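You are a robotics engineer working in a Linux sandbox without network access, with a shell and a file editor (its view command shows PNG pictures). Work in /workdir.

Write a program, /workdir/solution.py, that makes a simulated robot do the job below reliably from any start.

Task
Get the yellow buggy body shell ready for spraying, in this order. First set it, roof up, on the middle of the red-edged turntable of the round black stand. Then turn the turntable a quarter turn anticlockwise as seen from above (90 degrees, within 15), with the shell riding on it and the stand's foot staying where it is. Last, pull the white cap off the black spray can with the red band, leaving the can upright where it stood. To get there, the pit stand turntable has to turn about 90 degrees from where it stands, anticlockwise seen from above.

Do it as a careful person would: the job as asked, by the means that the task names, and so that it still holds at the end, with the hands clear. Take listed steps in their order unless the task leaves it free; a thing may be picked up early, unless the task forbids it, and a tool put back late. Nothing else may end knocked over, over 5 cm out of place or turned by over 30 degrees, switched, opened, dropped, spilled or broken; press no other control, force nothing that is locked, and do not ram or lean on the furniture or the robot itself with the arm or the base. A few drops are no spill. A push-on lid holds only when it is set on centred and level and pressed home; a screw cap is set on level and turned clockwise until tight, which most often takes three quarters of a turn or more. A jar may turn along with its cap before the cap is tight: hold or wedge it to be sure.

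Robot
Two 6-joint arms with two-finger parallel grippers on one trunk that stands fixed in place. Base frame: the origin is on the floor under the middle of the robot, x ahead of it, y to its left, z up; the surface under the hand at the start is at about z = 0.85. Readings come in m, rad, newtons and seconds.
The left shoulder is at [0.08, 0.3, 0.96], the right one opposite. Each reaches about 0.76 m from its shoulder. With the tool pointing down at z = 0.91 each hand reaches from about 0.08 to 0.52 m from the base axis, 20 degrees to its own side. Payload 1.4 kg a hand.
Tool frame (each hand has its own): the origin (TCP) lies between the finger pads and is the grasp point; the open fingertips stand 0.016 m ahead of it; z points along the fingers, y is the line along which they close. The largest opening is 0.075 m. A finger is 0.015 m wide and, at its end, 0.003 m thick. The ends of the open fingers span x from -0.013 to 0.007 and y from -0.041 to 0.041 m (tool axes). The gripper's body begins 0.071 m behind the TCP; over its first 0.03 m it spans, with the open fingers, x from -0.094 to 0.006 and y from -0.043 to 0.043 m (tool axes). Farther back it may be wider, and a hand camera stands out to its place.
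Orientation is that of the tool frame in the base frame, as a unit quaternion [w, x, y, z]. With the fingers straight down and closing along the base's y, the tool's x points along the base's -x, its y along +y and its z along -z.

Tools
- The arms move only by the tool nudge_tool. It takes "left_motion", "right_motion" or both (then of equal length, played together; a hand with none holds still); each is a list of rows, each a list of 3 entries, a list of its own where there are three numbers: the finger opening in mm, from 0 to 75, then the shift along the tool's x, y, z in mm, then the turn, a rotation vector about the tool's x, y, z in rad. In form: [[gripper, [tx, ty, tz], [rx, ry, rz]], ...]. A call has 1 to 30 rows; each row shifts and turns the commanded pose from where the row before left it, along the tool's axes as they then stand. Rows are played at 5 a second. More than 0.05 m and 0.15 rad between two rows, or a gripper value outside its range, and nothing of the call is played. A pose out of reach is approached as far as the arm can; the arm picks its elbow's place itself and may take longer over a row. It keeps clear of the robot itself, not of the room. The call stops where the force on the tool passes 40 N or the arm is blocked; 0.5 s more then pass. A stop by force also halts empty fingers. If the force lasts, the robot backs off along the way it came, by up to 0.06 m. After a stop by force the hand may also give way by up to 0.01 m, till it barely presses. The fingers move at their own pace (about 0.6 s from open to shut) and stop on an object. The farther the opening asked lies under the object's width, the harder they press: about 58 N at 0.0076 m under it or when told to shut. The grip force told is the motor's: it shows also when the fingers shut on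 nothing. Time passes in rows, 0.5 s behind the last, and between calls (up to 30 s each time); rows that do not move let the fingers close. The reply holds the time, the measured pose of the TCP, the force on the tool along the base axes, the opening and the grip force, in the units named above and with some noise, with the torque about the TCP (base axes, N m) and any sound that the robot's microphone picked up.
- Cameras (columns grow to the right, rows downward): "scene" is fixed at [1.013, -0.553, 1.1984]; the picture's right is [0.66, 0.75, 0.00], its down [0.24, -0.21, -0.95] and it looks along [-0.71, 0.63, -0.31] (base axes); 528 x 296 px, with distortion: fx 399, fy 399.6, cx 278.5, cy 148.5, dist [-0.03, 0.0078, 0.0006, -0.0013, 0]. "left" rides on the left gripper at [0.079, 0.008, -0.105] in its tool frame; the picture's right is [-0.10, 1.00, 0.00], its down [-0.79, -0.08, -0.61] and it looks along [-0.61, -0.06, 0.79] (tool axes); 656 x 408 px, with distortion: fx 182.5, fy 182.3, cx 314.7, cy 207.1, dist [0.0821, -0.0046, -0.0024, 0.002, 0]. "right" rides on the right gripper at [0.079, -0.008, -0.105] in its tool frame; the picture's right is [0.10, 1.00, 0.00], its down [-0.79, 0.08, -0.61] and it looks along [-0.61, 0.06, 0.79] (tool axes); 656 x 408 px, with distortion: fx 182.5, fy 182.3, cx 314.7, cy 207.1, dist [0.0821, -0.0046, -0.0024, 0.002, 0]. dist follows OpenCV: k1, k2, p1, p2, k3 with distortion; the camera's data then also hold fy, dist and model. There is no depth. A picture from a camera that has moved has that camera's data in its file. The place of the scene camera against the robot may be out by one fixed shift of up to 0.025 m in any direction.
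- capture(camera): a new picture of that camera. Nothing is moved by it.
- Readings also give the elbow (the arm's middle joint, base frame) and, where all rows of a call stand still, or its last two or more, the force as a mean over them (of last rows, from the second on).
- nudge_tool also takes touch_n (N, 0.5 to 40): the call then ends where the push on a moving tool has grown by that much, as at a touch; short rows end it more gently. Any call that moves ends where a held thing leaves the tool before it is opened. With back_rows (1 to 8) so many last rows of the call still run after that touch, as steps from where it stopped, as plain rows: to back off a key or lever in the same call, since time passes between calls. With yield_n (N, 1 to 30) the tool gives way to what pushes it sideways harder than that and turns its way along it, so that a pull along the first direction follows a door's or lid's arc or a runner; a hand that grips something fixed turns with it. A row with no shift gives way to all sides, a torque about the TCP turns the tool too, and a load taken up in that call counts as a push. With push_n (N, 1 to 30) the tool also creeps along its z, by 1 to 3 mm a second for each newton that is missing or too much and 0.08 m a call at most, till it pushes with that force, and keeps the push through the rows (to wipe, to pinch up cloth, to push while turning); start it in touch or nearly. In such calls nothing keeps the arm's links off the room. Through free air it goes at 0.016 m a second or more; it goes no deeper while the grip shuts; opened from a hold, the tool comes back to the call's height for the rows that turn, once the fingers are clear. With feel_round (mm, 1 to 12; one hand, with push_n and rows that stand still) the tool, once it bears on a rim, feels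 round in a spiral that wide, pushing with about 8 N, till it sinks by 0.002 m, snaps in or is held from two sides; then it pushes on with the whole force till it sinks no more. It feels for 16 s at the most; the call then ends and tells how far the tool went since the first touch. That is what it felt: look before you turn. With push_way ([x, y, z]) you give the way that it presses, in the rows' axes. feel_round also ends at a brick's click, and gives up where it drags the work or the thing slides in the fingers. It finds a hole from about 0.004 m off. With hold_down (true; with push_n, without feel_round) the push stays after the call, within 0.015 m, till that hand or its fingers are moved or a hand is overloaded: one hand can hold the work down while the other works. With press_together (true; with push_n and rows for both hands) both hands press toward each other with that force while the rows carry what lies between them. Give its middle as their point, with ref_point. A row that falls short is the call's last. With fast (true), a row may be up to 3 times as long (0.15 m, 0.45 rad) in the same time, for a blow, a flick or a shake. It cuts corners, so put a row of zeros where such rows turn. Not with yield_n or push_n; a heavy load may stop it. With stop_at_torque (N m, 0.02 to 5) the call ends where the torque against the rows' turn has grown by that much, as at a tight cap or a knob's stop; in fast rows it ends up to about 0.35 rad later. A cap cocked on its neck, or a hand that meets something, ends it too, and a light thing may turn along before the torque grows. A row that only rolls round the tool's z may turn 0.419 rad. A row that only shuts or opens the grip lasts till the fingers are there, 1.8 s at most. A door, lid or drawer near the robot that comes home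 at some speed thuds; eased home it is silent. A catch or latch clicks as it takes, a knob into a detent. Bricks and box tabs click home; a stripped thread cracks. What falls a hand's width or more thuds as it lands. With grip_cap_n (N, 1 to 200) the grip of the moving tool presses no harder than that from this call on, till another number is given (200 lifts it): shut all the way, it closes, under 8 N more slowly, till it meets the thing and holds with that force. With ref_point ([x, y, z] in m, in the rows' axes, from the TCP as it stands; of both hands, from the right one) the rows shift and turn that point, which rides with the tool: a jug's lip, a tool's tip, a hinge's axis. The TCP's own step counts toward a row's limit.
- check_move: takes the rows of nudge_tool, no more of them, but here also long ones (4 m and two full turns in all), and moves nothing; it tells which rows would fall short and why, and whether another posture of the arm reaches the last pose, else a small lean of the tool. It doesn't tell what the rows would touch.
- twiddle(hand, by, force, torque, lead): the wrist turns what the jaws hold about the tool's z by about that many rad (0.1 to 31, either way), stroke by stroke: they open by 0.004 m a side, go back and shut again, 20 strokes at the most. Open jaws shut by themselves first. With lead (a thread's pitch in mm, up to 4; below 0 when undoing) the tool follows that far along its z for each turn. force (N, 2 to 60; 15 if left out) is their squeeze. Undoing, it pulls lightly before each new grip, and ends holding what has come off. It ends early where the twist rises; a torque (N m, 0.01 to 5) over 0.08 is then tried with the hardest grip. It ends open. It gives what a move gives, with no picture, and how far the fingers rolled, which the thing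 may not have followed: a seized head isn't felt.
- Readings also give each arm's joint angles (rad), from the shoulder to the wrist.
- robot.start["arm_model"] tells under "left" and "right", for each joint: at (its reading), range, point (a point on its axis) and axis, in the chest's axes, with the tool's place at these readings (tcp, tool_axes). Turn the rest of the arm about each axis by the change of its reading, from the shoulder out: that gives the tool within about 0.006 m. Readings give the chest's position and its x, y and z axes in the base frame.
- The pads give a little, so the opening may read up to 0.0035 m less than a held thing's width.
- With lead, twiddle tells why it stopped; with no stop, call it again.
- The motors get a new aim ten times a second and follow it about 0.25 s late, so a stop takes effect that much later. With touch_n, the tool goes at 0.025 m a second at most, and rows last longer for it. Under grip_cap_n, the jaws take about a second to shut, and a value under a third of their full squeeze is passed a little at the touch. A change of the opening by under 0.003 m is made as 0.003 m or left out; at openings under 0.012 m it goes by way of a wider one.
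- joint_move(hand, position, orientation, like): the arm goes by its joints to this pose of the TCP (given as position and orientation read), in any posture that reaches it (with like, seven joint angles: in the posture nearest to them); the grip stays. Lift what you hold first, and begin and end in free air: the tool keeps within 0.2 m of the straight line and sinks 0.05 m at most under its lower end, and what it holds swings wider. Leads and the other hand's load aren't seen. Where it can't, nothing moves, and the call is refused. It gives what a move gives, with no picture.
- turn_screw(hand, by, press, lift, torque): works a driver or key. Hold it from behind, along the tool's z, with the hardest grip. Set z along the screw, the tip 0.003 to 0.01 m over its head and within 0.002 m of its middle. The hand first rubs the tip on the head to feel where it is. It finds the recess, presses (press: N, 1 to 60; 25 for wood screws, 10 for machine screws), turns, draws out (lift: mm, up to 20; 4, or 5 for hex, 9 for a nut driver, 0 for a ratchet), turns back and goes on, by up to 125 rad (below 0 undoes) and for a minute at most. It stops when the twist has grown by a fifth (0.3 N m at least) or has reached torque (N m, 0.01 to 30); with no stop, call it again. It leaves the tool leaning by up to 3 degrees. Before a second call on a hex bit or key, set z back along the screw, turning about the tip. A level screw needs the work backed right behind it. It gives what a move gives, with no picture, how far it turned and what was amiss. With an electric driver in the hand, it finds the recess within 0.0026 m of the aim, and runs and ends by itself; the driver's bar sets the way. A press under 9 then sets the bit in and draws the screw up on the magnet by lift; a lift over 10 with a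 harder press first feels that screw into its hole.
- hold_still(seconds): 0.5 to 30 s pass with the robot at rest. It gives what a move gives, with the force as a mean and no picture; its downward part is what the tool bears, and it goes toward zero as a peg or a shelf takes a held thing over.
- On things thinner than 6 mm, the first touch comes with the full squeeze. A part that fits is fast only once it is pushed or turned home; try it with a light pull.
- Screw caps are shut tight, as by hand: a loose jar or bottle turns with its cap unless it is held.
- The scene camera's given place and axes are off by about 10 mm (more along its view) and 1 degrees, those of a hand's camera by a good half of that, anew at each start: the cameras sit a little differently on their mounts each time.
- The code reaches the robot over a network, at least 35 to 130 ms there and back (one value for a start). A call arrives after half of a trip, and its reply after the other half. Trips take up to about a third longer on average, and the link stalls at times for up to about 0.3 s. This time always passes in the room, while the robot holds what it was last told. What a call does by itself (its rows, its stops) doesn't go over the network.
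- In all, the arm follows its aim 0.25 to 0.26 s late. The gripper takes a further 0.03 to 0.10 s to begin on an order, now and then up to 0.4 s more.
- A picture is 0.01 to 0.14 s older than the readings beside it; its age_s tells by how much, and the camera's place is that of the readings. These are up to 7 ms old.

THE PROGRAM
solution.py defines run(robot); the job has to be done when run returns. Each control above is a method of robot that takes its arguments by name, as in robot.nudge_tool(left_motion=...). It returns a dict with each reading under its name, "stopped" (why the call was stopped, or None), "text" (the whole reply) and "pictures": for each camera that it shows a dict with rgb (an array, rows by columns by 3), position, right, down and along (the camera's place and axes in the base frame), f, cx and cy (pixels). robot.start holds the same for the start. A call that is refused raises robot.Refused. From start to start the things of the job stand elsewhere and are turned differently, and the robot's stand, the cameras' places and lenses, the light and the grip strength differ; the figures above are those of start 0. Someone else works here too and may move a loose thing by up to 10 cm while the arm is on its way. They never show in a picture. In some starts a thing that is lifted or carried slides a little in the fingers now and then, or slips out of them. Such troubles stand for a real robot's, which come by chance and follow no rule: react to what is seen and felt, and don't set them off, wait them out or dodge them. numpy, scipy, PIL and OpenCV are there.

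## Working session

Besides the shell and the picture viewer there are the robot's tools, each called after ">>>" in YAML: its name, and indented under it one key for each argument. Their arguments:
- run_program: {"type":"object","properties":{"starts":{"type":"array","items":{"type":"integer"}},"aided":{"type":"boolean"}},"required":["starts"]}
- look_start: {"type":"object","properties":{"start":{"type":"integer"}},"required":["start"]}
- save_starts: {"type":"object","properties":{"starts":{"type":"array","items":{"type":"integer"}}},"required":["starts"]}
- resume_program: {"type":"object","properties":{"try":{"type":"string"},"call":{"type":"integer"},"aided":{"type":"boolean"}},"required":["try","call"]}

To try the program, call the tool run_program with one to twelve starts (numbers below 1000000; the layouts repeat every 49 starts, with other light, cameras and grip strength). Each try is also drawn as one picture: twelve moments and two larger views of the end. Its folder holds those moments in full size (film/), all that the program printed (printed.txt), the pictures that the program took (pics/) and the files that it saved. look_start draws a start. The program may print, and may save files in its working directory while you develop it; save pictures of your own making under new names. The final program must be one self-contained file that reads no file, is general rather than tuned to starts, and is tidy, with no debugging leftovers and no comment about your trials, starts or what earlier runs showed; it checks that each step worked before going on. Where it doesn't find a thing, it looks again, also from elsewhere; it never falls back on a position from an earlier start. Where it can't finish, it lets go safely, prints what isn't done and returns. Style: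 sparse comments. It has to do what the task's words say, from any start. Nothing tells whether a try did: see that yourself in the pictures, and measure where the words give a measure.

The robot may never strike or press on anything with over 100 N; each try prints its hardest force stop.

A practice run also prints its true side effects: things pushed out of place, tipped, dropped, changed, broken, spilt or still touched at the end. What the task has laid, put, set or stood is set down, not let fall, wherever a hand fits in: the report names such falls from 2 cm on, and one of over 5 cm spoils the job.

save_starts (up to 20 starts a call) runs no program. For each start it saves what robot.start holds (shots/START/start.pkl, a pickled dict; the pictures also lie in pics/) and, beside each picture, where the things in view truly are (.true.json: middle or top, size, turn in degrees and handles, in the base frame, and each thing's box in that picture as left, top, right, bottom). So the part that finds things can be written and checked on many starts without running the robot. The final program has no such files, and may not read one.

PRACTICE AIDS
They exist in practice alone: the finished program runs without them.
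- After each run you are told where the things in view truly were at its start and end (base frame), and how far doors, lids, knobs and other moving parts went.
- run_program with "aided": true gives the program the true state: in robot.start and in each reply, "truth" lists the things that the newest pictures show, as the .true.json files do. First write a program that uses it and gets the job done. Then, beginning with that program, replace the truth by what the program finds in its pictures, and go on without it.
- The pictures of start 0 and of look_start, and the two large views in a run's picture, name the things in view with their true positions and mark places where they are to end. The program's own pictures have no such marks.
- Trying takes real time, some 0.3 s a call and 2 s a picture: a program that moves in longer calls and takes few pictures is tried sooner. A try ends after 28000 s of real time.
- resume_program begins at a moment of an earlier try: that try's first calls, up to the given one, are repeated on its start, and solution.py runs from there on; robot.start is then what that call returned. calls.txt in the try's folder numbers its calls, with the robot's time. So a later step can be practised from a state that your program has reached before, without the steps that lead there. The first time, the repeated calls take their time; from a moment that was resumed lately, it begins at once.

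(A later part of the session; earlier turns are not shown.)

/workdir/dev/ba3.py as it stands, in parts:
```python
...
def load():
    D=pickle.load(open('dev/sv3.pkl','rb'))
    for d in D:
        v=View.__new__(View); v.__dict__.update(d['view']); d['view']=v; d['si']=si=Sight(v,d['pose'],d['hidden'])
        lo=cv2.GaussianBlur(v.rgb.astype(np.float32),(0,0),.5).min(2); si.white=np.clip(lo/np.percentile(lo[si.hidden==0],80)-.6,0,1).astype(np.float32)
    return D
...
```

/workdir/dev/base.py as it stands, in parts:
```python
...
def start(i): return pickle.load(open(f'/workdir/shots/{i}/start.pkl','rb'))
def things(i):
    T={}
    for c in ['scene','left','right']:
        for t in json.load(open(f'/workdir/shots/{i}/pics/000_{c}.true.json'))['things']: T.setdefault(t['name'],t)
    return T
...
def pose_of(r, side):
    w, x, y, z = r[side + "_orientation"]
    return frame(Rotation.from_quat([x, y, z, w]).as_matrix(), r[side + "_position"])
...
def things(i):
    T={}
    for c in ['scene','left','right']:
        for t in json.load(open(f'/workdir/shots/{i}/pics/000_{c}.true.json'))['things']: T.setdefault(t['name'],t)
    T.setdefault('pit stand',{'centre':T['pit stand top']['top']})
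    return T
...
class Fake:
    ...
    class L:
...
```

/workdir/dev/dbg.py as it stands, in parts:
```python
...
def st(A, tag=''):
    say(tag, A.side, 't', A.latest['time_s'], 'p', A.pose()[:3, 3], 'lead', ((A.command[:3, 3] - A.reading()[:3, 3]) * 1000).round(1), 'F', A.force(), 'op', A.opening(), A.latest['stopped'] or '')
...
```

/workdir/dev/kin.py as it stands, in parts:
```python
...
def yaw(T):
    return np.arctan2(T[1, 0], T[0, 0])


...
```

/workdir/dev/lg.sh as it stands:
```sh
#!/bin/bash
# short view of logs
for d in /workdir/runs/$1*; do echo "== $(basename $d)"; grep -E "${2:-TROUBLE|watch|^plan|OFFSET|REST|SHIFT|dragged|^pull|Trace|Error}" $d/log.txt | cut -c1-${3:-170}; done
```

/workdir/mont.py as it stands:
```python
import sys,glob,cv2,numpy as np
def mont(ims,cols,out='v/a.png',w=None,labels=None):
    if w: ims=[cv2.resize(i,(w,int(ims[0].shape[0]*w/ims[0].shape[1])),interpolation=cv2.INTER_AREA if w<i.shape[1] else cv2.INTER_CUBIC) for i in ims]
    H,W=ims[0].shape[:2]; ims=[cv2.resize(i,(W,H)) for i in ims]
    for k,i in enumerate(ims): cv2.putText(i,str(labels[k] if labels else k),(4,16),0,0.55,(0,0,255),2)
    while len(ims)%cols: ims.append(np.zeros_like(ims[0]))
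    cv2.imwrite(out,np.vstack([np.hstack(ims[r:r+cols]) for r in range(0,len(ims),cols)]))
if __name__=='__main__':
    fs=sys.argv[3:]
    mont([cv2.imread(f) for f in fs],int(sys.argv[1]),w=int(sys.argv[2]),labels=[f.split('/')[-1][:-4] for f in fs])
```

```bash
cd /workdir && dev/lg.sh 035 "TROUBLE|watch|^plan|OFFSET|REST|SHIFT|dragged|^pull|Trace|Error|SEND|counts" 200; cat runs/035*/printed.txt
```

```text
== 035_start100
plan [  53. -130.] None
  watch op 0.0428 share 0.72 [[16, 36], [19, 20]] stand [-0.1  0.3] miss [-0.9  4.2 -1. ] [-0.1  0.3  1.4] | true [ 0.7 -3.3  0.8] tilt 0 yaw -0.2
counts [[7, 12], [15, 15]] dyaw 1.1 match 0.96 304
OFFSET [-4.   1.5]
TRUE OFFSET [-6.2  2.6] rel 50 tilt 0
REST 89.4
counts [[7, 12], [15, 18]] dyaw -0.6 match 0.97 344
OFFSET [-6.   1.4]
TRUE OFFSET [-6.3  2.2] rel 50 tilt 0
REST 2.9
   SEND left 146.9 lead [-29.   -3.9 -63.8] 0.305 | 
   SEND right 149.1 lead [ 3.5  6.6 44.9] 0.127 | 
pull 0 False right t 149.1 p [0.4719 0.2136 1.034 ] lead [ 3.5  6.6 44.9] F [ 2.7  3.8 -2.4] op 0.0642 
   SEND right 150.5 lead [ 1.3  8.3 45.1] 0.123 | 
pull 0.08 False right t 150.5 p [0.4741 0.2119 1.0339] lead [ 1.3  8.3 45.1] F [-7.9 -6.6 -7.9] op 0.0642 
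   SEND right 152.3 lead [-0.  -0.5  5.3] 0.015 | heard: pop
pull -0.08 True right t 152.3 p [0.4757 0.221  1.0734] lead [-0.  -0.5  5.3] F [ 0.3  0.  -0.9] op 0.0642 
counts [[5, 11], [15, 18]] dyaw 0.0 match 0.97 330
OFFSET [-6.   1.5]
TRUE OFFSET [-6.3  2.2] rel 50 tilt 0
== 035_start108
plan None drag
   SEND right 51.1 lead [0. 0. 0.] 0.0 | stopped in row 29 (right hand): the held thing left the tool; the commanded pose is now the measured one
dragged right t 51.1 p [ 0.5533 -0.3016  0.9054] lead [0. 0. 0.] F [1.6 0.4 2.2] op 0.0205 stopped in row 29 (right hand): the held thing left the tool; the commanded pose is now the measured one
plan [  53. -129.] None
  watch op 0.0428 share 0.74 [[14, 32], [18, 19]] stand [1.5 0.4] miss [0.6 4.6 1.2] [ 0.9 -0.3 -0.8] | true [0.7 0.2 0.5] tilt 0 yaw 0.4
counts [[9, 12], [14, 17]] dyaw -0.6 match 0.91 220
OFFSET [-5.1  0.8]
TRUE OFFSET [-6.3  1.4] rel 52 tilt 0
REST 90.3
counts [[2, 4], [12, 18]] dyaw 0.0 match 0.91 291
OFFSET [-5.9  0.4]
TRUE OFFSET [-6.4  0.3] rel 50 tilt 0
REST -4.6
   SEND left 194.0 lead [-30.3   4.6 -73.7] 0.315 | 
   SEND right 196.2 lead [ 5.9  8.1 43. ] 0.135 | 
pull 0 False right t 196.2 p [0.5048 0.0976 1.0335] lead [ 5.9  8.1 43. ] F [ 0.1  0.3 -3.9] op 0.0645 
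   SEND right 197.5 lead [ 0.2 -0.6  3.8] 0.007 | heard: pop
pull 0.08 True right t 197.5 p [0.5101 0.1061 1.0732] lead [ 0.2 -0.6  3.8] F [2.8 3.2 2.3] op 0.0645 
counts [[1, 3], [10, 18]] dyaw -1.7 match 0.86 220
OFFSET [-5.8  0.8]
TRUE OFFSET [-6.4  0.3] rel 50 tilt 0
== 035_start113
plan [  49. -130.] None
  watch op 0.0428 share 0.71 [[23, 36], [19, 20]] stand [0.6 0.3] miss [-0.3  5.6 -0.3] [-0.1  1.1 -0.2] | true [0.1 3.1 0.2] tilt 2 yaw -1.0
counts [[9, 16], [16, 18]] dyaw 0.6 match 0.89 250
OFFSET [-3.7 -2.8]
TRUE OFFSET [-5.8 -2.4] rel 49 tilt 0
REST 89.7
counts [[9, 19], [15, 18]] dyaw 0.6 match 0.97 463
OFFSET [-6.3 -4.2]
TRUE OFFSET [-6.5 -3.2] rel 50 tilt 0
REST 1.0
   SEND left 153.9 lead [-32.6  -6.9 -69.6] 0.325 | 
   SEND right 156.2 lead [ 1.2  3.2 45.3] 0.125 | 
pull 0 False right t 156.2 p [0.4365 0.2578 1.0341] lead [ 1.2  3.2 45.3] F [ 5.1  5.6 -1. ] op 0.0643 
   SEND right 157.7 lead [-1.8 -0.4 19. ] 0.043 | heard: pop
pull 0.08 True right t 157.7 p [0.4403 0.2623 1.0602] lead [-1.8 -0.4 19. ] F [ 0.8  1.7 -0.9] op 0.0643 
counts [[2, 5], [17, 18]] dyaw -0.0 match 0.8 265
OFFSET [-6.6 -4. ]
TRUE OFFSET [-6.5 -3.2] rel 50 tilt 0
== 035_start116
plan [62. 50.] None
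  watch op 0.0419 share 0.67 [[15, 29], [18, 20]] stand [0.  0.4] miss [ 1.9 -1.6 -0.5] [0.6 0.3 1.3] | true [ 1.3 -0.8 -0.7] tilt 1 yaw 0.2
counts [[5, 12], [18, 18]] dyaw 1.7 match 0.75 201
OFFSET [-10.7   2.1]
TRUE OFFSET [-7.8  0.1] rel 52 tilt 0
REST 89.1
counts [[9, 19], [17, 19]] dyaw 0.0 match 0.89 410
OFFSET [-6.5  1.9]
TRUE OFFSET [-8.5  0.4] rel 52 tilt 0
REST 4.2
SHIFT [-0.015 -0.105]
   SEND left 214.8 lead [-31.6  -1.7 -73.9] 0.307 | 
   SEND right 217.0 lead [ 0.4  3.2 45.8] 0.133 | 
pull 0 False right t 217.0 p [0.4848 0.1952 1.0336] lead [ 0.4  3.2 45.8] F [ 1.   0.3 -3.1] op 0.0646 
   SEND right 218.4 lead [-0.9 -0.5 14.2] 0.022 | heard: pop
pull 0.08 True right t 218.4 p [0.4864 0.199  1.065 ] lead [-0.9 -0.5 14.2] F [ 1.2  1.1 -1.5] op 0.0646 
counts [[2, 13], [16, 18]] dyaw 1.1 match 0.94 291
OFFSET [-6.9  1.2]
TRUE OFFSET [-8.5  0.4] rel 52 tilt 0
== 035_start120
plan [56. 52.] None
  watch op 0.0418 share 0.58 [[7, 18], [19, 20]] stand [0.3 0.6] miss [ 1.4  6.5 -1.5] [-0.2  0.6 -0.2] | true [ 4.3  7.7 -1.9] tilt 1 yaw 0.6
  watch op 0.0418 share 0.68 [[9, 18], [19, 20]] stand [0.1 0.4] miss [-1.2  6.7 -2.4] [ 1.6  0.3 -0.5] | true [ 1.9  8.1 -1.6] tilt 1 yaw 0.4
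counts [[3, 5], [15, 18]] dyaw 0.0 match 0.61 111
OFFSET [-12.   -4.9]
TRUE OFFSET [-11.  -7.] rel 54 tilt 0
plan [56. 52.] None
  watch op 0.0389 share 0.72 [[21, 35], [21, 21]] stand [3.7 0.3] miss [-5.4  5.8 -0.2] [ 0.6 -1.2 -0.8] | true [-6.2  1.7 -0. ] tilt 1 yaw -0.4
  watch op 0.0389 share 0.73 [[21, 36], [21, 21]] stand [3.9 0.7] miss [-0.7  0.5  0.6] [ 2.3 -1.2 -0.3] | true [-2.1  0.1  1.5] tilt 2 yaw -0.5
counts [[2, 8], [16, 19]] dyaw -1.1 match 0.62 184
OFFSET [-6.7  2.8]
TRUE OFFSET [-5.6  0.6] rel 54 tilt 0
REST 90.0
counts [[8, 15], [15, 19]] dyaw -3.4 match 0.92 402
OFFSET [-4.7  0.5]
TRUE OFFSET [-5.6  1. ] rel 52 tilt 0
REST -1.6
   SEND left 240.7 lead [-26.8   0.2 -67.2] 0.288 | 
   SEND right 242.8 lead [ 4.1  5.6 45. ] 0.119 | 
pull 0 False right t 242.8 p [0.5172 0.1469 1.0334] lead [ 4.1  5.6 45. ] F [6.1 5.  0. ] op 0.0644 
   SEND right 244.2 lead [ 0.7  1.4 24.6] 0.045 | heard: pop
pull 0.08 True right t 244.2 p [0.5208 0.1513 1.0539] lead [ 0.7  1.4 24.6] F [ 0.3  0.8 -3.8] op 0.0644 
counts [[5, 12], [13, 18]] dyaw -0.0 match 0.86 246
OFFSET [-3.9  1.4]
TRUE OFFSET [-5.6  1. ] rel 52 tilt 0
== 035_start125
plan [  49. -130.] None
  watch op 0.0431 share 0.85 [[20, 36], [18, 19]] stand [0.3 0.3] miss [-1.1  7.9 -0.9] [-0.4  0.7  1.9] | true [-0.4  1.4  0.8] tilt 0 yaw 0.1
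counts [[8, 13], [11, 11]] dyaw 0.6 match 0.97 249
OFFSET [-3.7 -1.4]
TRUE OFFSET [-5.1 -1.7] rel 50 tilt 0
REST 89.7
counts [[10, 18], [15, 18]] dyaw 0.0 match 0.96 389
OFFSET [-5.2 -2.5]
TRUE OFFSET [-5.  -1.9] rel 49 tilt 0
REST 2.0
   SEND left 156.8 lead [-34.8  -1.7 -67. ] 0.312 | 
   SEND right 159.4 lead [0. 0. 0.] 0.0 | stopped in row 8 (right hand): the arm was blocked; the commanded pose is now the measured one
pull 0 False right t 159.4 p [0.4151 0.202  1.0302] lead [0. 0. 0.] F [-2.3 -1.8 -2.3] op 0.0649 stopped in row 8 (right hand): the arm was blocked; the commanded pose is now the measured one
   SEND left 161.6 lead [-20.3  -1.2 -44.6] 0.201 | 
   SEND right 163.6 lead [-0.4 -0.3  5. ] 0.013 | heard: pop
pull 0.08 True right t 163.6 p [0.4192 0.2122 1.0711] lead [-0.4 -0.3  5. ] F [-1.6 -2.6 -2.4] op 0.0649 
counts [[6, 10], [10, 16]] dyaw 1.1 match 0.78 383
OFFSET [-4.9 -2.4]
TRUE OFFSET [-5.  -1.9] rel 49 tilt 0
```

View /workdir/runs/035_start116/film.png

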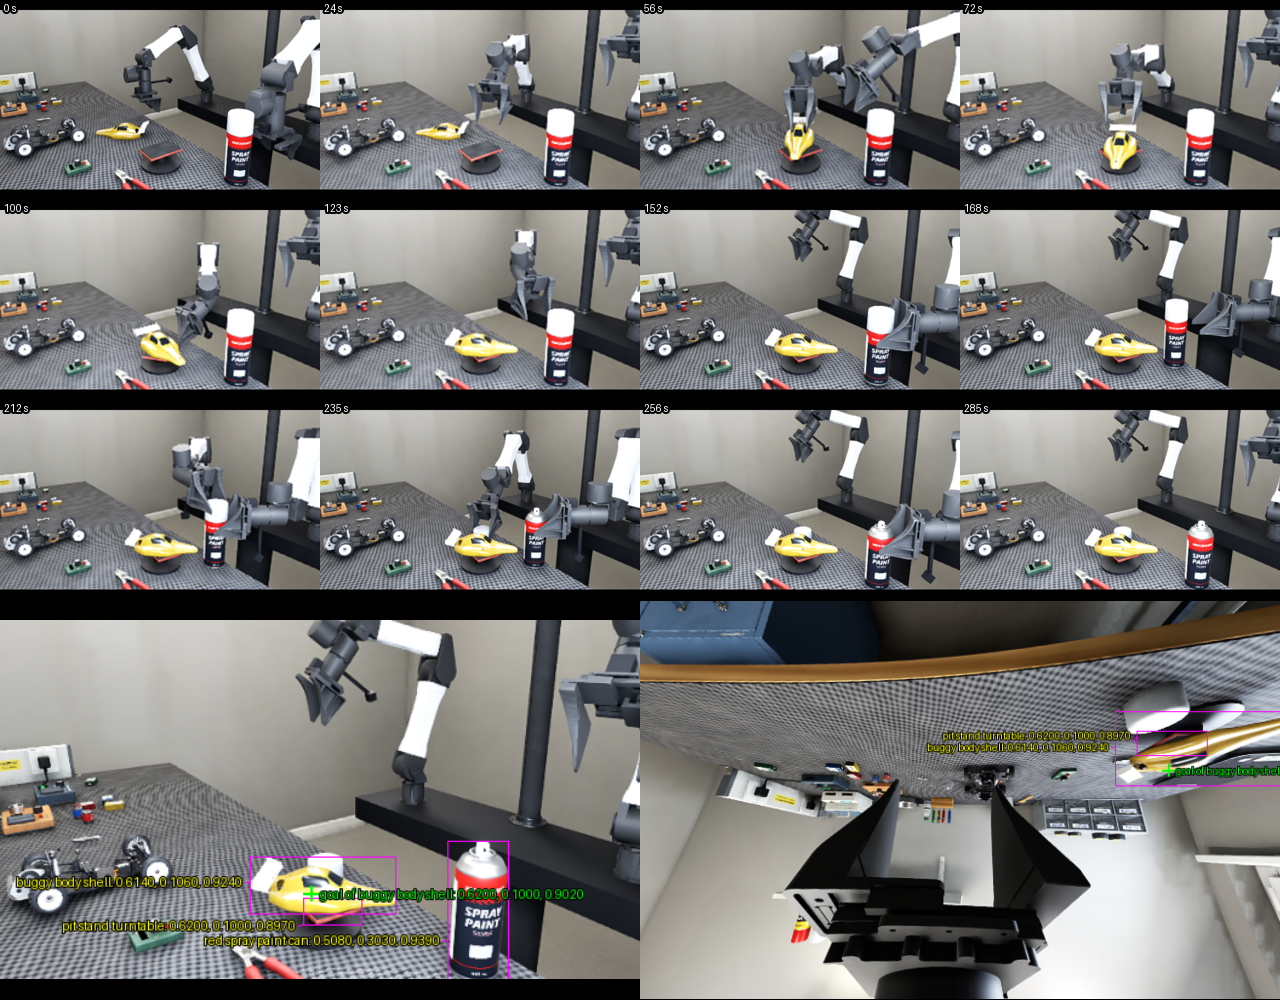

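>>> run_program:
  starts: [136,133,139,140,146,111]
  aided: true

```text
start 136: the program ran to its end; ended at 232 s after 139 calls; force stops 0; side effects: none; picture: runs/036_start136/film.png
truly, at the start (base frame, m): buggy body shell middle [0.566, -0.258, 0.872], turned -3.0 degrees; pit stand top top [0.57, -0.05, 0.902], turned -90.0 degrees; pit stand turntable middle [0.57, -0.05, 0.897], turned to -0.0 degrees (shut 0.0, open 360.0); red spray paint can middle [0.446, 0.222, 0.939], turned 36.0 degrees; lid middle [0.446, 0.222, 1.023], turned 36.0 degrees; pit stand middle [0.57, -0.05, 0.871], turned -90.0 degrees; ribbed front wheel middle [0.738, -0.352, 0.877], turned -3.0 degrees; front suspension arm middle [0.736, -0.386, 0.875], turned to -0.1 degrees (shut -2.0, open 11.0); front suspension arm middle [0.738, -0.463, 0.875], turned to -0.1 degrees (shut -2.0, open 11.0); steering knuckle middle [0.74, -0.49, 0.877], turned to -0.0 degrees (shut -25.0, open 25.0); tie rod middle [0.755, -0.468, 0.877], slid to -0.0 (shut -0.007, open 0.007); ribbed front wheel middle [0.74, -0.5, 0.877], turned 0.0 degrees; servo tester switch middle [0.772, -0.161, 0.868], slid to 0.0 (shut 0.0, open 0.008); servo tester knob middle [0.789, -0.165, 0.872], turned to -0.0 degrees (shut -70.0, open 70.0); kitchen scale tare button middle [0.704, 0.185, 0.869], slid to -0.0 (shut 0.0, open 0.002); servo tester middle [0.79, -0.165, 0.86], turned -90.0 degrees
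truly, at the end (base frame, m): buggy body shell middle [0.576, -0.051, 0.924], turned 47.0 degrees; pit stand top top [0.57, -0.05, 0.902], turned -2.0 degrees; pit stand turntable middle [0.57, -0.05, 0.897], turned to 87.5 degrees (shut 0.0, open 360.0); red spray paint can middle [0.447, 0.222, 0.939], turned 36.0 degrees; lid middle [0.487, -0.177, 0.876], turned -19.0 degrees
truly, parts that move: pit stand turntable turns from 0 (shut) to 360 (open) degrees: -0 at the start, -2.3 to 87.5 on the way, 87.5 at the end; front suspension arm turns from -2 (shut) to 11 (open) degrees: -0.1 at the start, -0.1 to -0.1 on the way, -0.1 at the end; front suspension arm turns from -2 (shut) to 11 (open) degrees: -0.1 at the start, -0.1 to -0.1 on the way, -0.1 at the end; steering knuckle turns from -25 (shut) to 25 (open) degrees: -0 at the start, -0 to -0 on the way, -0 at the end; tie rod slides from -7 (shut) to 7 (open) mm: -0 at the start, -0 to -0 on the way, -0 at the end; servo tester switch slides from 0 (shut) to 8 (open) mm: 0 at the start, 0 to 0 on the way, 0 at the end; servo tester knob turns from -70 (shut) to 70 (open) degrees: -0 at the start, -0 to -0 on the way, -0 at the end; kitchen scale tare button slides from 0 (shut) to 2 (open) mm: -0 at the start, -0 to -0 on the way, -0 at the end

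start 133: the program ran to its end; ended at 285 s after 173 calls; force stops 0; side effects: none; picture: runs/036_start133/film.png
truly, at the start (base frame, m): buggy body shell middle [0.639, -0.268, 0.872], turned 46.0 degrees; pit stand top top [0.62, -0.05, 0.902], turned -90.0 degrees; pit stand turntable middle [0.62, -0.05, 0.897], turned to -0.0 degrees (shut 0.0, open 360.0); red spray paint can middle [0.587, 0.081, 0.939], turned 157.0 degrees; lid middle [0.587, 0.081, 1.023], turned 157.0 degrees; pit stand middle [0.62, -0.05, 0.871], turned -90.0 degrees; kitchen scale tare button middle [0.754, 0.185, 0.869], slid to -0.0 (shut 0.0, open 0.002); ribbed front wheel middle [0.788, -0.352, 0.877], turned -3.0 degrees; steering knuckle middle [0.788, -0.358, 0.877], turned to -0.0 degrees (shut -25.0, open 25.0); front suspension arm middle [0.786, -0.386, 0.875], turned to -0.1 degrees (shut -2.0, open 11.0); tie rod middle [0.802, -0.381, 0.877], slid to -0.0 (shut -0.007, open 0.007); front suspension arm middle [0.788, -0.463, 0.875], turned to -0.1 degrees (shut -2.0, open 11.0); pliers middle [0.738, 0.008, 0.858], turned -84.0 degrees; steering knuckle middle [0.79, -0.49, 0.877], turned to -0.0 degrees (shut -25.0, open 25.0); tie rod middle [0.805, -0.468, 0.877], slid to -0.0 (shut -0.007, open 0.007); ribbed front wheel middle [0.79, -0.5, 0.877], turned 0.0 degrees
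truly, at the end (base frame, m): buggy body shell middle [0.617, -0.046, 0.924], turned -133.0 degrees; pit stand top top [0.62, -0.05, 0.902], turned -3.0 degrees; pit stand turntable middle [0.62, -0.05, 0.897], turned to 87.0 degrees (shut 0.0, open 360.0); red spray paint can middle [0.589, 0.078, 0.939], turned 155.0 degrees; lid middle [0.531, -0.164, 0.876], turned 114.0 degrees
truly, parts that move: pit stand turntable turns from 0 (shut) to 360 (open) degrees: -0 at the start, -0 to 87 on the way, 87 at the end; kitchen scale tare button slides from 0 (shut) to 2 (open) mm: -0 at the start, -0 to -0 on the way, -0 at the end; steering knuckle turns from -25 (shut) to 25 (open) degrees: -0 at the start, -0 to -0 on the way, -0 at the end; front suspension arm turns from -2 (shut) to 11 (open) degrees: -0.1 at the start, -0.1 to -0.1 on the way, -0.1 at the end; tie rod slides from -7 (shut) to 7 (open) mm: -0 at the start, -0 to -0 on the way, -0 at the end; front suspension arm turns from -2 (shut) to 11 (open) degrees: -0.1 at the start, -0.1 to -0.1 on the way, -0.1 at the end; steering knuckle turns from -25 (shut) to 25 (open) degrees: -0 at the start, -0 to -0 on the way, -0 at the end; servo tester switch slides from 0 (shut) to 8 (open) mm: 0 at the start, 0 to 0 on the way, 0 at the end

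start 139: the program ran to its end; ended at 305 s after 196 calls; force stops 1, the hardest at 40 N; side effects: none; picture: runs/036_start139/film.png
truly, at the start (base frame, m): buggy body shell middle [0.631, -0.315, 0.872], turned -149.0 degrees; pit stand top top [0.62, -0.1, 0.902], turned -90.0 degrees; pit stand turntable middle [0.62, -0.1, 0.897], turned to -0.0 degrees (shut 0.0, open 360.0); red spray paint can middle [0.584, 0.042, 0.939], turned -58.0 degrees; pit stand middle [0.62, -0.1, 0.871], turned -90.0 degrees; lid middle [0.584, 0.042, 1.023], turned -58.0 degrees; kitchen scale tare button middle [0.754, 0.135, 0.869], slid to -0.0 (shut 0.0, open 0.002); ribbed front wheel middle [0.788, -0.402, 0.877], turned -3.0 degrees; front suspension arm middle [0.786, -0.436, 0.875], turned to -0.1 degrees (shut -2.0, open 11.0); pliers middle [0.738, -0.042, 0.858], turned -84.0 degrees; front suspension arm middle [0.788, -0.513, 0.875], turned to -0.1 degrees (shut -2.0, open 11.0); servo tester knob middle [0.839, -0.215, 0.872], turned to -0.0 degrees (shut -70.0, open 70.0)
truly, at the end (base frame, m): buggy body shell middle [0.628, -0.103, 0.924], turned 53.0 degrees; pit stand top top [0.619, -0.1, 0.902], turned 4.0 degrees; pit stand turntable middle [0.619, -0.1, 0.897], turned to 94.6 degrees (shut 0.0, open 360.0); red spray paint can middle [0.584, 0.042, 0.939], turned -58.0 degrees; lid middle [0.534, -0.221, 0.876], turned -102.0 degrees
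truly, parts that move: pit stand turntable turns from 0 (shut) to 360 (open) degrees: -0 at the start, -0.4 to 105.5 on the way, 94.6 at the end; kitchen scale tare button slides from 0 (shut) to 2 (open) mm: -0 at the start, -0 to -0 on the way, -0 at the end; front suspension arm turns from -2 (shut) to 11 (open) degrees: -0.1 at the start, -0.1 to -0.1 on the way, -0.1 at the end; front suspension arm turns from -2 (shut) to 11 (open) degrees: -0.1 at the start, -0.1 to -0.1 on the way, -0.1 at the end; servo tester knob turns from -70 (shut) to 70 (open) degrees: -0 at the start, -0 to -0 on the way, -0 at the end; steering knuckle turns from -25 (shut) to 25 (open) degrees: -0 at the start, -0 to -0 on the way, -0 at the end; tie rod slides from -7 (shut) to 7 (open) mm: -0 at the start, -0 to -0 on the way, -0 at the end; servo tester switch slides from 0 (shut) to 8 (open) mm: 0 at the start, 0 to 0 on the way, 0 at the end
TROUBLE a move was stopped: stopped in row 7 (left hand): the force on the tool passed its limit at 40 N (the readings are from after the stop); the commanded pose is now the measured one

start 140: the program ran to its end; ended at 25 s after 17 calls; force stops 3, the hardest at 40 N; side effects: none; picture: runs/036_start140/film.png
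truly, at the start (base frame, m): buggy body shell middle [0.571, -0.324, 0.872], turned -4.0 degrees; pit stand top top [0.57, -0.1, 0.902], turned -90.0 degrees; pit stand turntable middle [0.57, -0.1, 0.897], turned to -0.0 degrees (shut 0.0, open 360.0); red spray paint can middle [0.605, 0.153, 0.939], turned -166.0 degrees; lid middle [0.605, 0.153, 1.023], turned -166.0 degrees; kitchen scale tare button middle [0.704, 0.135, 0.869], slid to -0.0 (shut 0.0, open 0.002); kitchen scale middle [0.79, 0.19, 0.859], turned -90.0 degrees; front suspension arm middle [0.738, -0.513, 0.875], turned to -0.1 degrees (shut -2.0, open 11.0); ribbed front wheel middle [0.74, -0.55, 0.877], turned 0.0 degrees; pit stand middle [0.57, -0.1, 0.871], turned -90.0 degrees; pliers middle [0.688, -0.042, 0.858], turned -84.0 degrees; tie rod middle [0.755, -0.518, 0.877], slid to -0.0 (shut -0.007, open 0.007)
truly, at the end (base frame, m): buggy body shell middle [0.571, -0.324, 0.872], turned -4.0 degrees; pit stand top top [0.57, -0.1, 0.902], turned -90.0 degrees; pit stand turntable middle [0.57, -0.1, 0.897], turned to -0.0 degrees (shut 0.0, open 360.0); red spray paint can middle [0.605, 0.153, 0.939], turned -166.0 degrees; lid middle [0.605, 0.153, 1.023], turned -166.0 degrees; pit stand middle [0.57, -0.1, 0.871], turned -90.0 degrees
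truly, parts that move: pit stand turntable turns from 0 (shut) to 360 (open) degrees: -0 at the start, -0 to -0 on the way, -0 at the end; kitchen scale tare button slides from 0 (shut) to 2 (open) mm: -0 at the start, -0 to -0 on the way, -0 at the end; front suspension arm turns from -2 (shut) to 11 (open) degrees: -0.1 at the start, -0.1 to -0.1 on the way, -0.1 at the end; tie rod slides from -7 (shut) to 7 (open) mm: -0 at the start, -0 to -0 on the way, -0 at the end
TROUBLE a move was stopped: stopped in row 9 (left hand): the arm was blocked; the commanded pose is now the measured one
TROUBLE a move was stopped: stopped in row 4 (left hand): the force on the tool passed its limit at 40 N (the readings are from after the stop); the commanded pose is now the measured one
TROUBLE a move was stopped: stopped in row 3 (left hand): the force on the tool passed its limit at 40 N (the readings are from after the stop); the commanded pose is now the measured one
TROUBLE a move was stopped: stopped in row 4 (left hand): the force on the tool passed its limit at 40 N (the readings are from after the stop); the commanded pose is now the measured one
Not finished (a move was stopped: stopped in row 4 (left hand): the force on the tool passed its limit at 40 N (the readings are from after the stop); the commanded pose is now the measured one): the bench is not surveyed; the shell is not set on the turntable; the turntable is not turned; the cap is not off the can; the can is not seen upright at its place; the shell is not seen in place at the end

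start 146: the program ran to its end; ended at 161 s after 78 calls; force stops 0; side effects: none; picture: runs/036_start146/film.png
truly, at the start (base frame, m): buggy body shell middle [0.596, -0.289, 0.872], turned 175.0 degrees; pit stand top top [0.57, -0.05, 0.902], turned -90.0 degrees; pit stand turntable middle [0.57, -0.05, 0.897], turned to -0.0 degrees (shut 0.0, open 360.0); red spray paint can middle [0.502, 0.197, 0.939], turned -58.0 degrees; lid middle [0.502, 0.197, 1.023], turned -58.0 degrees; pit stand middle [0.57, -0.05, 0.871], turned -90.0 degrees; kitchen scale tare button middle [0.704, 0.185, 0.869], slid to -0.0 (shut 0.0, open 0.002); ribbed front wheel middle [0.738, -0.352, 0.877], turned -3.0 degrees; front suspension arm middle [0.736, -0.386, 0.875], turned to -0.1 degrees (shut -2.0, open 11.0); front suspension arm middle [0.738, -0.463, 0.875], turned to -0.1 degrees (shut -2.0, open 11.0); steering bellcrank middle [0.764, -0.414, 0.872], turned to -0.0 degrees (shut -25.0, open 25.0); steering bellcrank middle [0.765, -0.434, 0.872], turned to -0.0 degrees (shut -25.0, open 25.0); tie rod middle [0.755, -0.468, 0.877], slid to -0.0 (shut -0.007, open 0.007); ribbed front wheel middle [0.74, -0.5, 0.877], turned 0.0 degrees; servo tester switch middle [0.772, -0.161, 0.868], slid to 0.0 (shut 0.0, open 0.008); pliers middle [0.688, 0.008, 0.858], turned -84.0 degrees
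truly, at the end (base frame, m): buggy body shell middle [0.62, -0.306, 0.872], turned 162.0 degrees; pit stand top top [0.57, -0.05, 0.902], turned -90.0 degrees; pit stand turntable middle [0.57, -0.05, 0.897], turned to -0.0 degrees (shut 0.0, open 360.0); red spray paint can middle [0.502, 0.197, 0.939], turned -58.0 degrees; lid middle [0.502, 0.197, 1.023], turned -58.0 degrees
truly, parts that move: pit stand turntable turns from 0 (shut) to 360 (open) degrees: -0 at the start, -0 to -0 on the way, -0 at the end; kitchen scale tare button slides from 0 (shut) to 2 (open) mm: -0 at the start, -0 to -0 on the way, -0 at the end; front suspension arm turns from -2 (shut) to 11 (open) degrees: -0.1 at the start, -0.1 to -0.1 on the way, -0.1 at the end; front suspension arm turns from -2 (shut) to 11 (open) degrees: -0.1 at the start, -0.1 to -0.1 on the way, -0.1 at the end; steering bellcrank turns from -25 (shut) to 25 (open) degrees: -0 at the start, -0 to -0 on the way, -0 at the end; steering bellcrank turns from -25 (shut) to 25 (open) degrees: -0 at the start, -0 to -0 on the way, -0 at the end; tie rod slides from -7 (shut) to 7 (open) mm: -0 at the start, -0 to -0 on the way, -0 at the end; servo tester switch slides from 0 (shut) to 8 (open) mm: 0 at the start, 0 to 0 on the way, 0 at the end
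TROUBLE the fingers missed the cabin
TROUBLE the fingers missed the cabin
TROUBLE the shell is no longer where it was seen
TROUBLE the fingers missed the cabin
Not finished (the fingers missed the cabin): the shell is not set on the turntable; the turntable is not turned; the cap is not off the can; the can is not seen upright at its place; the shell is not seen in place at the end

start 111: the program ran to its end; ended at 321 s after 236 calls; force stops 0; side effects: none; picture: runs/036_start111/film.png
truly, at the start (base frame, m): buggy body shell middle [0.432, -0.236, 0.872], turned 99.0 degrees; pit stand top top [0.52, -0.05, 0.902], turned -90.0 degrees; pit stand turntable middle [0.52, -0.05, 0.897], turned to -0.0 degrees (shut 0.0, open 360.0); red spray paint can middle [0.545, 0.263, 0.939], turned -142.0 degrees; lid middle [0.545, 0.263, 1.023], turned -142.0 degrees; pit stand middle [0.52, -0.05, 0.871], turned -90.0 degrees; kitchen scale tare button middle [0.654, 0.185, 0.869], slid to -0.0 (shut 0.0, open 0.002); ribbed front wheel middle [0.688, -0.352, 0.877], turned -3.0 degrees; front suspension arm middle [0.686, -0.386, 0.875], turned to -0.1 degrees (shut -2.0, open 11.0); front suspension arm middle [0.688, -0.463, 0.875], turned to -0.1 degrees (shut -2.0, open 11.0); pliers middle [0.638, 0.008, 0.858], turned -84.0 degrees; steering knuckle middle [0.69, -0.49, 0.877], turned to -0.0 degrees (shut -25.0, open 25.0); tie rod middle [0.705, -0.468, 0.877], slid to -0.0 (shut -0.007, open 0.007); ribbed front wheel middle [0.69, -0.5, 0.877], turned 0.0 degrees; kitchen scale middle [0.74, 0.24, 0.859], turned -90.0 degrees; servo tester switch middle [0.722, -0.161, 0.868], slid to 0.0 (shut 0.0, open 0.008)
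truly, at the end (base frame, m): buggy body shell middle [0.514, -0.046, 0.924], turned -127.0 degrees; pit stand top top [0.52, -0.05, 0.902], turned 2.0 degrees; pit stand turntable middle [0.52, -0.05, 0.897], turned to 92.3 degrees (shut 0.0, open 360.0); red spray paint can middle [0.539, 0.266, 0.939], turned -171.0 degrees; lid middle [0.432, 0.123, 0.876], turned -164.0 degrees; ribbed front wheel middle [0.688, -0.352, 0.877], turned -3.0 degrees; front suspension arm middle [0.686, -0.386, 0.875], turned to -0.1 degrees (shut -2.0, open 11.0); pit stand middle [0.52, -0.05, 0.871], turned -90.0 degrees; front suspension arm middle [0.688, -0.463, 0.875], turned to -0.1 degrees (shut -2.0, open 11.0)
truly, parts that move: pit stand turntable turns from 0 (shut) to 360 (open) degrees: -0 at the start, -0.5 to 92.3 on the way, 92.3 at the end; kitchen scale tare button slides from 0 (shut) to 2 (open) mm: -0 at the start, -0 to -0 on the way, -0 at the end; front suspension arm turns from -2 (shut) to 11 (open) degrees: -0.1 at the start, -0.1 to -0.1 on the way, -0.1 at the end; front suspension arm turns from -2 (shut) to 11 (open) degrees: -0.1 at the start, -0.1 to -0.1 on the way, -0.1 at the end; steering knuckle turns from -25 (shut) to 25 (open) degrees: -0 at the start, -0 to -0 on the way, -0 at the end; tie rod slides from -7 (shut) to 7 (open) mm: -0 at the start, -0 to -0 on the way, -0 at the end; servo tester switch slides from 0 (shut) to 8 (open) mm: 0 at the start, 0 to 0 on the way, 0 at the end; front suspension arm turns from -2 (shut) to 11 (open) degrees: -0.1 at the start, -0.1 to -0.1 on the way, -0.1 at the end
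```

```bash
cd /workdir && cut -c1-260 runs/036_start140/log.txt | head -20; cat runs/036_start140/calls.txt | cut -c1-200 | head -20
```

```text
===== the bench is not surveyed 0.0
   SEND left 3.3 lead [0. 0. 0.] 0.0 | the left forearm leant on something, up to 11 N / stopped in row 9 (left hand): the arm was blocked; the commanded pose is now the measured one
TROUBLE a move was stopped: stopped in row 9 (left hand): the arm was blocked; the commanded pose is now the measured one
DUMP 1
   SEND left 6.6 lead [2.3 5.5 5.9] 0.03 | the left forearm leant on something, up to 4 N
   SEND left 8.0 lead [0. 0. 0.] 0.0 | stopped in row 4 (left hand): the force on the tool passed its limit at 40 N (the readings are from after the stop); the commanded pose is now the measured one
TROUBLE a move was stopped: stopped in row 4 (left hand): the force on the tool passed its limit at 40 N (the readings are from after the stop); the commanded pose is now the measured one
DUMP 2
   SEND left 12.4 lead [0. 0. 0.] 0.0 | stopped in row 3 (left hand): the force on the tool passed its limit at 40 N (the readings are from after the stop); the commanded pose is now the measured one
TROUBLE a move was stopped: stopped in row 3 (left hand): the force on the tool passed its limit at 40 N (the readings are from after the stop); the commanded pose is now the measured one
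DUMP 3
   SEND left 17.0 lead [0. 0. 0.] 0.0 | stopped in row 4 (left hand): the force on the tool passed its limit at 40 N (the readings are from after the stop); the commanded pose is now the measured one
TROUBLE a move was stopped: stopped in row 4 (left hand): the force on the tool passed its limit at 40 N (the readings are from after the stop); the commanded pose is now the measured one
DUMP 4
1 3.3 s nudge_tool
2 4.3 s nudge_tool
3 5.2 s nudge_tool
4 6.6 s nudge_tool
5 8.0 s nudge_tool
6 9.0 s nudge_tool
7 10.0 s nudge_tool
8 11.3 s nudge_tool
9 12.4 s nudge_tool
10 13.4 s nudge_tool
11 14.4 s nudge_tool
12 15.8 s nudge_tool
13 17.0 s nudge_tool
14 18.0 s nudge_tool
15 19.0 s nudge_tool
16 21.0 s nudge_tool
17 24.6 s nudge_tool
```

View /workdir/runs/036_start140/film.png

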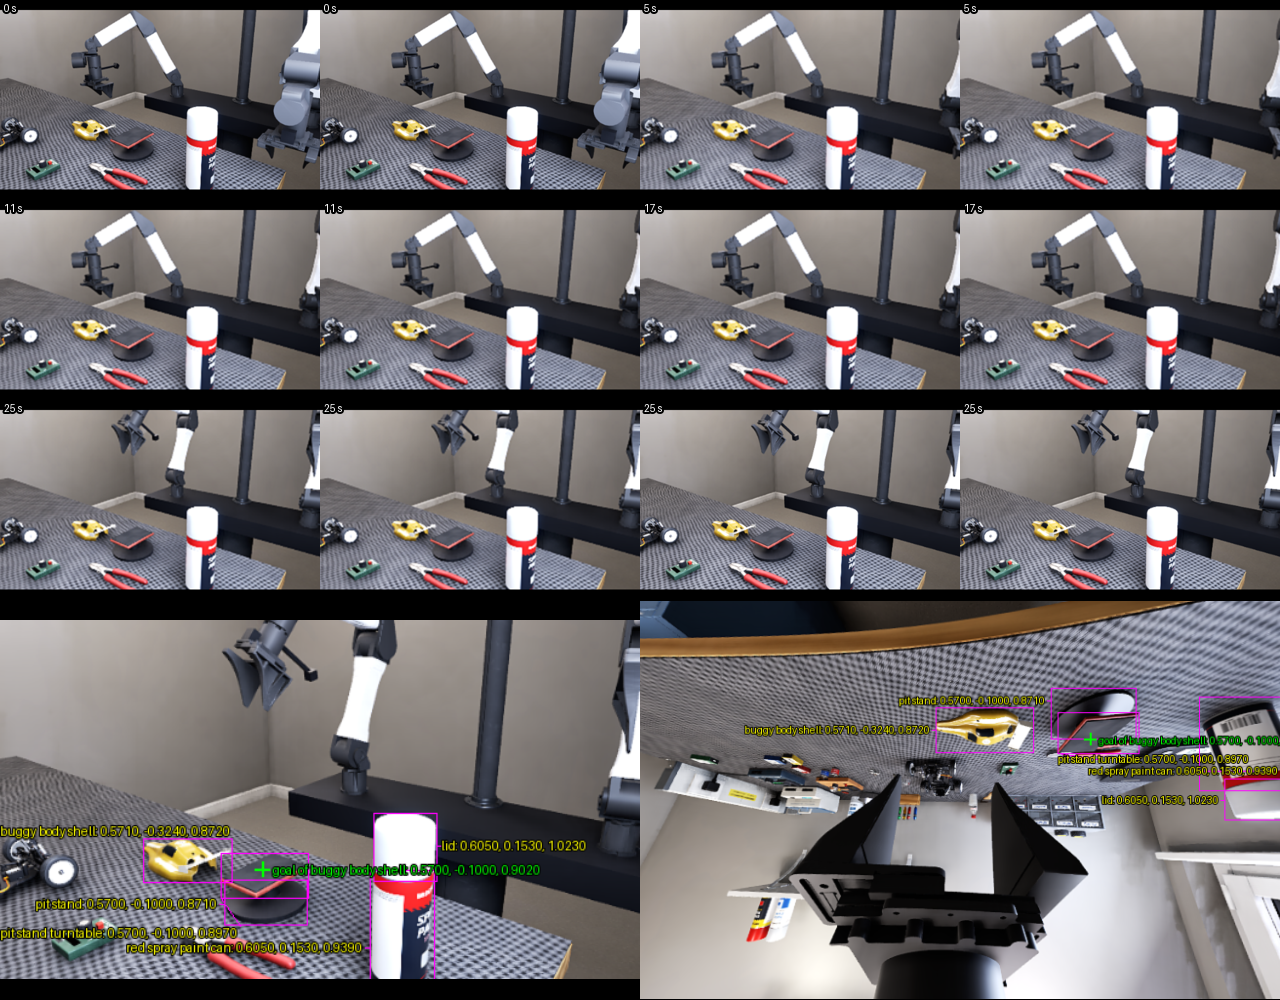

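```bash
cd /workdir && cat > /tmp/t1.py <<'EOF'
exec(open('dev/base.py').read())
for i in range(49):
    s=start(i); t=things(i); L=pose_of(s,'left'); R=pose_of(s,'right'); c=np.array(t['red spray paint can']['centre']); st=t['pit stand']['centre']
    print(i,'L',L[:3,3].round(3),round(np.degrees(yaw(L))),'R',R[:3,3].round(3),'stand',st[:2],'can',c[:2],'rel',(c-L[:3,3])[:2].round(3))
for k in (1,2,3,4):
    z=pickle.load(open(f'runs/036_start140/dump_{k}.pkl','rb'))['latest']; print(z['left_position'],z['left_force'],z['left_torque'],z['left_elbow'],z['left_joint angles'])
ims=[cv2.imread('runs/036_start140/pics/000_left.png')[::-1,::-1],cv2.imread('runs/036_start140/pics/000_scene.png')]
mont(ims,2,w=780)
EOF
python3 /tmp/t1.py
```

```text
0 L [0.398 0.303 0.885] 180 R [ 0.398 -0.297  0.884] stand [0.52, -0.05] can [0.548 0.181] rel [ 0.15  -0.122]
1 L [0.394 0.297 0.888] 179 R [ 0.398 -0.301  0.884] stand [0.62, -0.05] can [0.589 0.192] rel [ 0.195 -0.105]
2 L [0.306 0.301 0.885] -180 R [ 0.398 -0.299  0.884] stand [0.52, 0.0] can [0.468 0.209] rel [ 0.162 -0.092]
3 L [0.398 0.297 0.886] 180 R [ 0.398 -0.3    0.885] stand [0.62, 0.0] can [0.554 0.221] rel [ 0.156 -0.076]
4 L [0.396 0.299 0.885] 180 R [ 0.398 -0.298  0.884] stand [0.57, -0.05] can [0.511 0.163] rel [ 0.115 -0.136]
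5 L [0.397 0.303 0.885] 180 R [ 0.397 -0.301  0.884] stand [0.57, -0.05] can [0.465 0.091] rel [ 0.068 -0.212]
6 L [0.397 0.302 0.886] 180 R [ 0.284 -0.578  0.886] stand [0.57, -0.1] can [0.426 0.104] rel [ 0.029 -0.198]
7 L [0.399 0.303 0.886] -180 R [ 0.336 -0.527  0.887] stand [0.57, -0.05] can [0.605 0.251] rel [ 0.206 -0.052]
8 L [0.397 0.299 0.886] 179 R [ 0.397 -0.302  0.885] stand [0.62, -0.05] can [0.603 0.161] rel [ 0.206 -0.138]
9 L [0.497 0.3   0.883] -179 R [ 0.399 -0.298  0.885] stand [0.52, -0.05] can [0.437 0.255] rel [-0.06  -0.045]
10 L [0.397 0.303 0.885] 180 R [ 0.396 -0.302  0.884] stand [0.57, -0.05] can [0.501 0.094] rel [ 0.104 -0.209]
11 L [0.398 0.3   0.885] 180 R [ 0.396 -0.298  0.884] stand [0.57, 0.0] can [0.602 0.213] rel [ 0.204 -0.087]
12 L [0.396 0.3   0.885] 180 R [ 0.397 -0.299  0.884] stand [0.57, 0.0] can [0.615 0.275] rel [ 0.219 -0.025]
13 L [0.308 0.297 0.889] 179 R [ 0.307 -0.3    0.885] stand [0.52, -0.05] can [0.545 0.263] rel [ 0.237 -0.034]
14 L [0.397 0.299 0.885] 180 R [ 0.398 -0.299  0.885] stand [0.62, -0.05] can [0.501 0.116] rel [ 0.104 -0.183]
15 L [0.499 0.298 0.89 ] -180 R [ 0.398 -0.3    0.884] stand [0.52, 0.0] can [0.439 0.251] rel [-0.06  -0.047]
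16 L [0.498 0.302 0.888] -179 R [ 0.346 -0.514  0.886] stand [0.57, 0.0] can [0.437 0.255] rel [-0.061 -0.047]
17 L [0.394 0.298 0.889] 180 R [ 0.398 -0.3    0.884] stand [0.57, -0.05] can [0.506 0.076] rel [ 0.112 -0.222]
18 L [0.307 0.3   0.885] 180 R [ 0.397 -0.301  0.884] stand [0.62, 0.1] can [0.501 0.294] rel [ 0.194 -0.006]
19 L [0.396 0.3   0.889] 180 R [ 0.397 -0.302  0.884] stand [0.57, -0.05] can [0.591 0.084] rel [ 0.195 -0.216]
20 L [0.307 0.3   0.885] -180 R [ 0.325 -0.538  0.886] stand [0.57, -0.05] can [0.501 0.246] rel [ 0.194 -0.054]
21 L [0.394 0.301 0.889] 180 R [ 0.397 -0.3    0.884] stand [0.57, -0.05] can [0.499 0.082] rel [ 0.105 -0.219]
22 L [0.397 0.3   0.885] 180 R [ 0.327 -0.537  0.887] stand [0.62, 0.0] can [0.522 0.157] rel [ 0.125 -0.143]
23 L [0.397 0.297 0.886] 179 R [ 0.397 -0.301  0.885] stand [0.57, -0.1] can [0.449 0.116] rel [ 0.052 -0.181]
24 L [0.398 0.301 0.885] 180 R [ 0.321 -0.541  0.886] stand [0.62, -0.05] can [0.562 0.207] rel [ 0.164 -0.094]
25 L [0.398 0.299 0.886] 180 R [ 0.397 -0.299  0.885] stand [0.57, -0.05] can [0.618 0.242] rel [ 0.22  -0.057]
26 L [0.397 0.297 0.885] 179 R [ 0.398 -0.301  0.884] stand [0.62, -0.1] can [0.637 0.104] rel [ 0.24  -0.193]
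27 L [0.499 0.3   0.894] 180 R [ 0.332 -0.534  0.886] stand [0.52, -0.05] can [0.416 0.213] rel [-0.083 -0.087]
28 L [0.397 0.301 0.885] -180 R [ 0.397 -0.297  0.884] stand [0.57, -0.05] can [0.435 0.121] rel [ 0.038 -0.18 ]
29 L [0.396 0.3   0.886] 179 R [ 0.305 -0.558  0.887] stand [0.57, -0.05] can [0.599 0.102] rel [ 0.203 -0.198]
30 L [0.399 0.3   0.886] 180 R [ 0.336 -0.527  0.887] stand [0.57, 0.0] can [0.457 0.181] rel [ 0.058 -0.119]
31 L [0.376 0.408 0.888] 179 R [ 0.34  -0.522  0.887] stand [0.57, 0.0] can [0.476 0.252] rel [ 0.1   -0.156]
32 L [0.397 0.298 0.885] 180 R [ 0.302 -0.565  0.887] stand [0.52, -0.1] can [0.564 0.172] rel [ 0.167 -0.126]
33 L [0.397 0.303 0.885] -180 R [ 0.338 -0.525  0.886] stand [0.62, -0.05] can [0.602 0.267] rel [ 0.205 -0.036]
34 L [0.398 0.3   0.885] 179 R [ 0.307 -0.555  0.886] stand [0.62, -0.1] can [0.535 0.159] rel [ 0.137 -0.141]
35 L [0.398 0.298 0.886] 180 R [ 0.399 -0.299  0.885] stand [0.62, -0.05] can [0.587 0.081] rel [ 0.189 -0.217]
36 L [0.398 0.3   0.885] 180 R [ 0.335 -0.527  0.887] stand [0.57, -0.05] can [0.574 0.246] rel [ 0.176 -0.054]
37 L [0.307 0.298 0.885] 179 R [ 0.397 -0.301  0.884] stand [0.57, -0.05] can [0.481 0.243] rel [ 0.174 -0.055]
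38 L [0.307 0.301 0.885] 180 R [ 0.398 -0.298  0.884] stand [0.57, -0.05] can [0.446 0.222] rel [ 0.139 -0.079]
39 L [0.398 0.298 0.885] 180 R [ 0.311 -0.552  0.886] stand [0.52, -0.05] can [0.379 0.168] rel [-0.019 -0.13 ]
40 L [0.4   0.302 0.887] 180 R [ 0.291 -0.572  0.888] stand [0.62, -0.1] can [0.629 0.095] rel [ 0.229 -0.207]
41 L [0.397 0.297 0.886] 180 R [ 0.398 -0.3    0.885] stand [0.62, -0.1] can [0.584 0.042] rel [ 0.187 -0.255]
42 L [0.397 0.301 0.886] 180 R [ 0.308 -0.556  0.887] stand [0.57, -0.1] can [0.605 0.153] rel [ 0.208 -0.148]
43 L [0.398 0.301 0.885] -180 R [ 0.3   -0.562  0.886] stand [0.62, -0.1] can [0.539 0.11 ] rel [ 0.141 -0.191]
44 L [0.394 0.299 0.892] 180 R [ 0.297 -0.564  0.89 ] stand [0.57, -0.1] can [0.551 0.097] rel [ 0.157 -0.202]
45 L [0.306 0.3   0.884] 179 R [ 0.336 -0.53   0.887] stand [0.62, -0.05] can [0.568 0.268] rel [ 0.262 -0.032]
46 L [0.396 0.302 0.885] 180 R [ 0.312 -0.552  0.886] stand [0.62, -0.05] can [0.495 0.119] rel [ 0.099 -0.183]
47 L [0.395 0.3   0.887] 180 R [ 0.297 -0.571  0.888] stand [0.57, -0.1] can [0.516 0.113] rel [ 0.121 -0.187]
48 L [0.393 0.297 0.892] 179 R [ 0.399 -0.301  0.884] stand [0.57, -0.05] can [0.502 0.197] rel [ 0.109 -0.1  ]
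[0.3813, 0.3913, 0.9179] [0.4, 0.0, -1.0] [0.01, 0.02, -0.01] [0.1858, 0.3359, 1.1991] [-0.278, 0.435, 0.0, 1.543, 1.173, 1.571, 0.002]
[0.3553, 0.387, 0.9981] [-2.1, -0.2, -1.6] [0.0, 0.01, -0.03] [0.1141, 0.3161, 1.2212] [-0.288, 0.138, 0.0, 1.59, 1.232, 1.569, 0.002]
[0.3495, 0.3809, 1.0037] [0.2, 1.3, -1.0] [-0.06, -0.01, 0.02] [0.1169, 0.318, 1.2208] [-0.297, 0.152, 0.0, 1.552, 1.299, 1.524, -0.01]
[0.3435, 0.3759, 1.0062] [-1.6, -0.7, -4.0] [-0.02, -0.06, 0.02] [0.11, 0.3159, 1.222] [-0.305, 0.124, 0.0, 1.576, 1.302, 1.485, -0.028]
```

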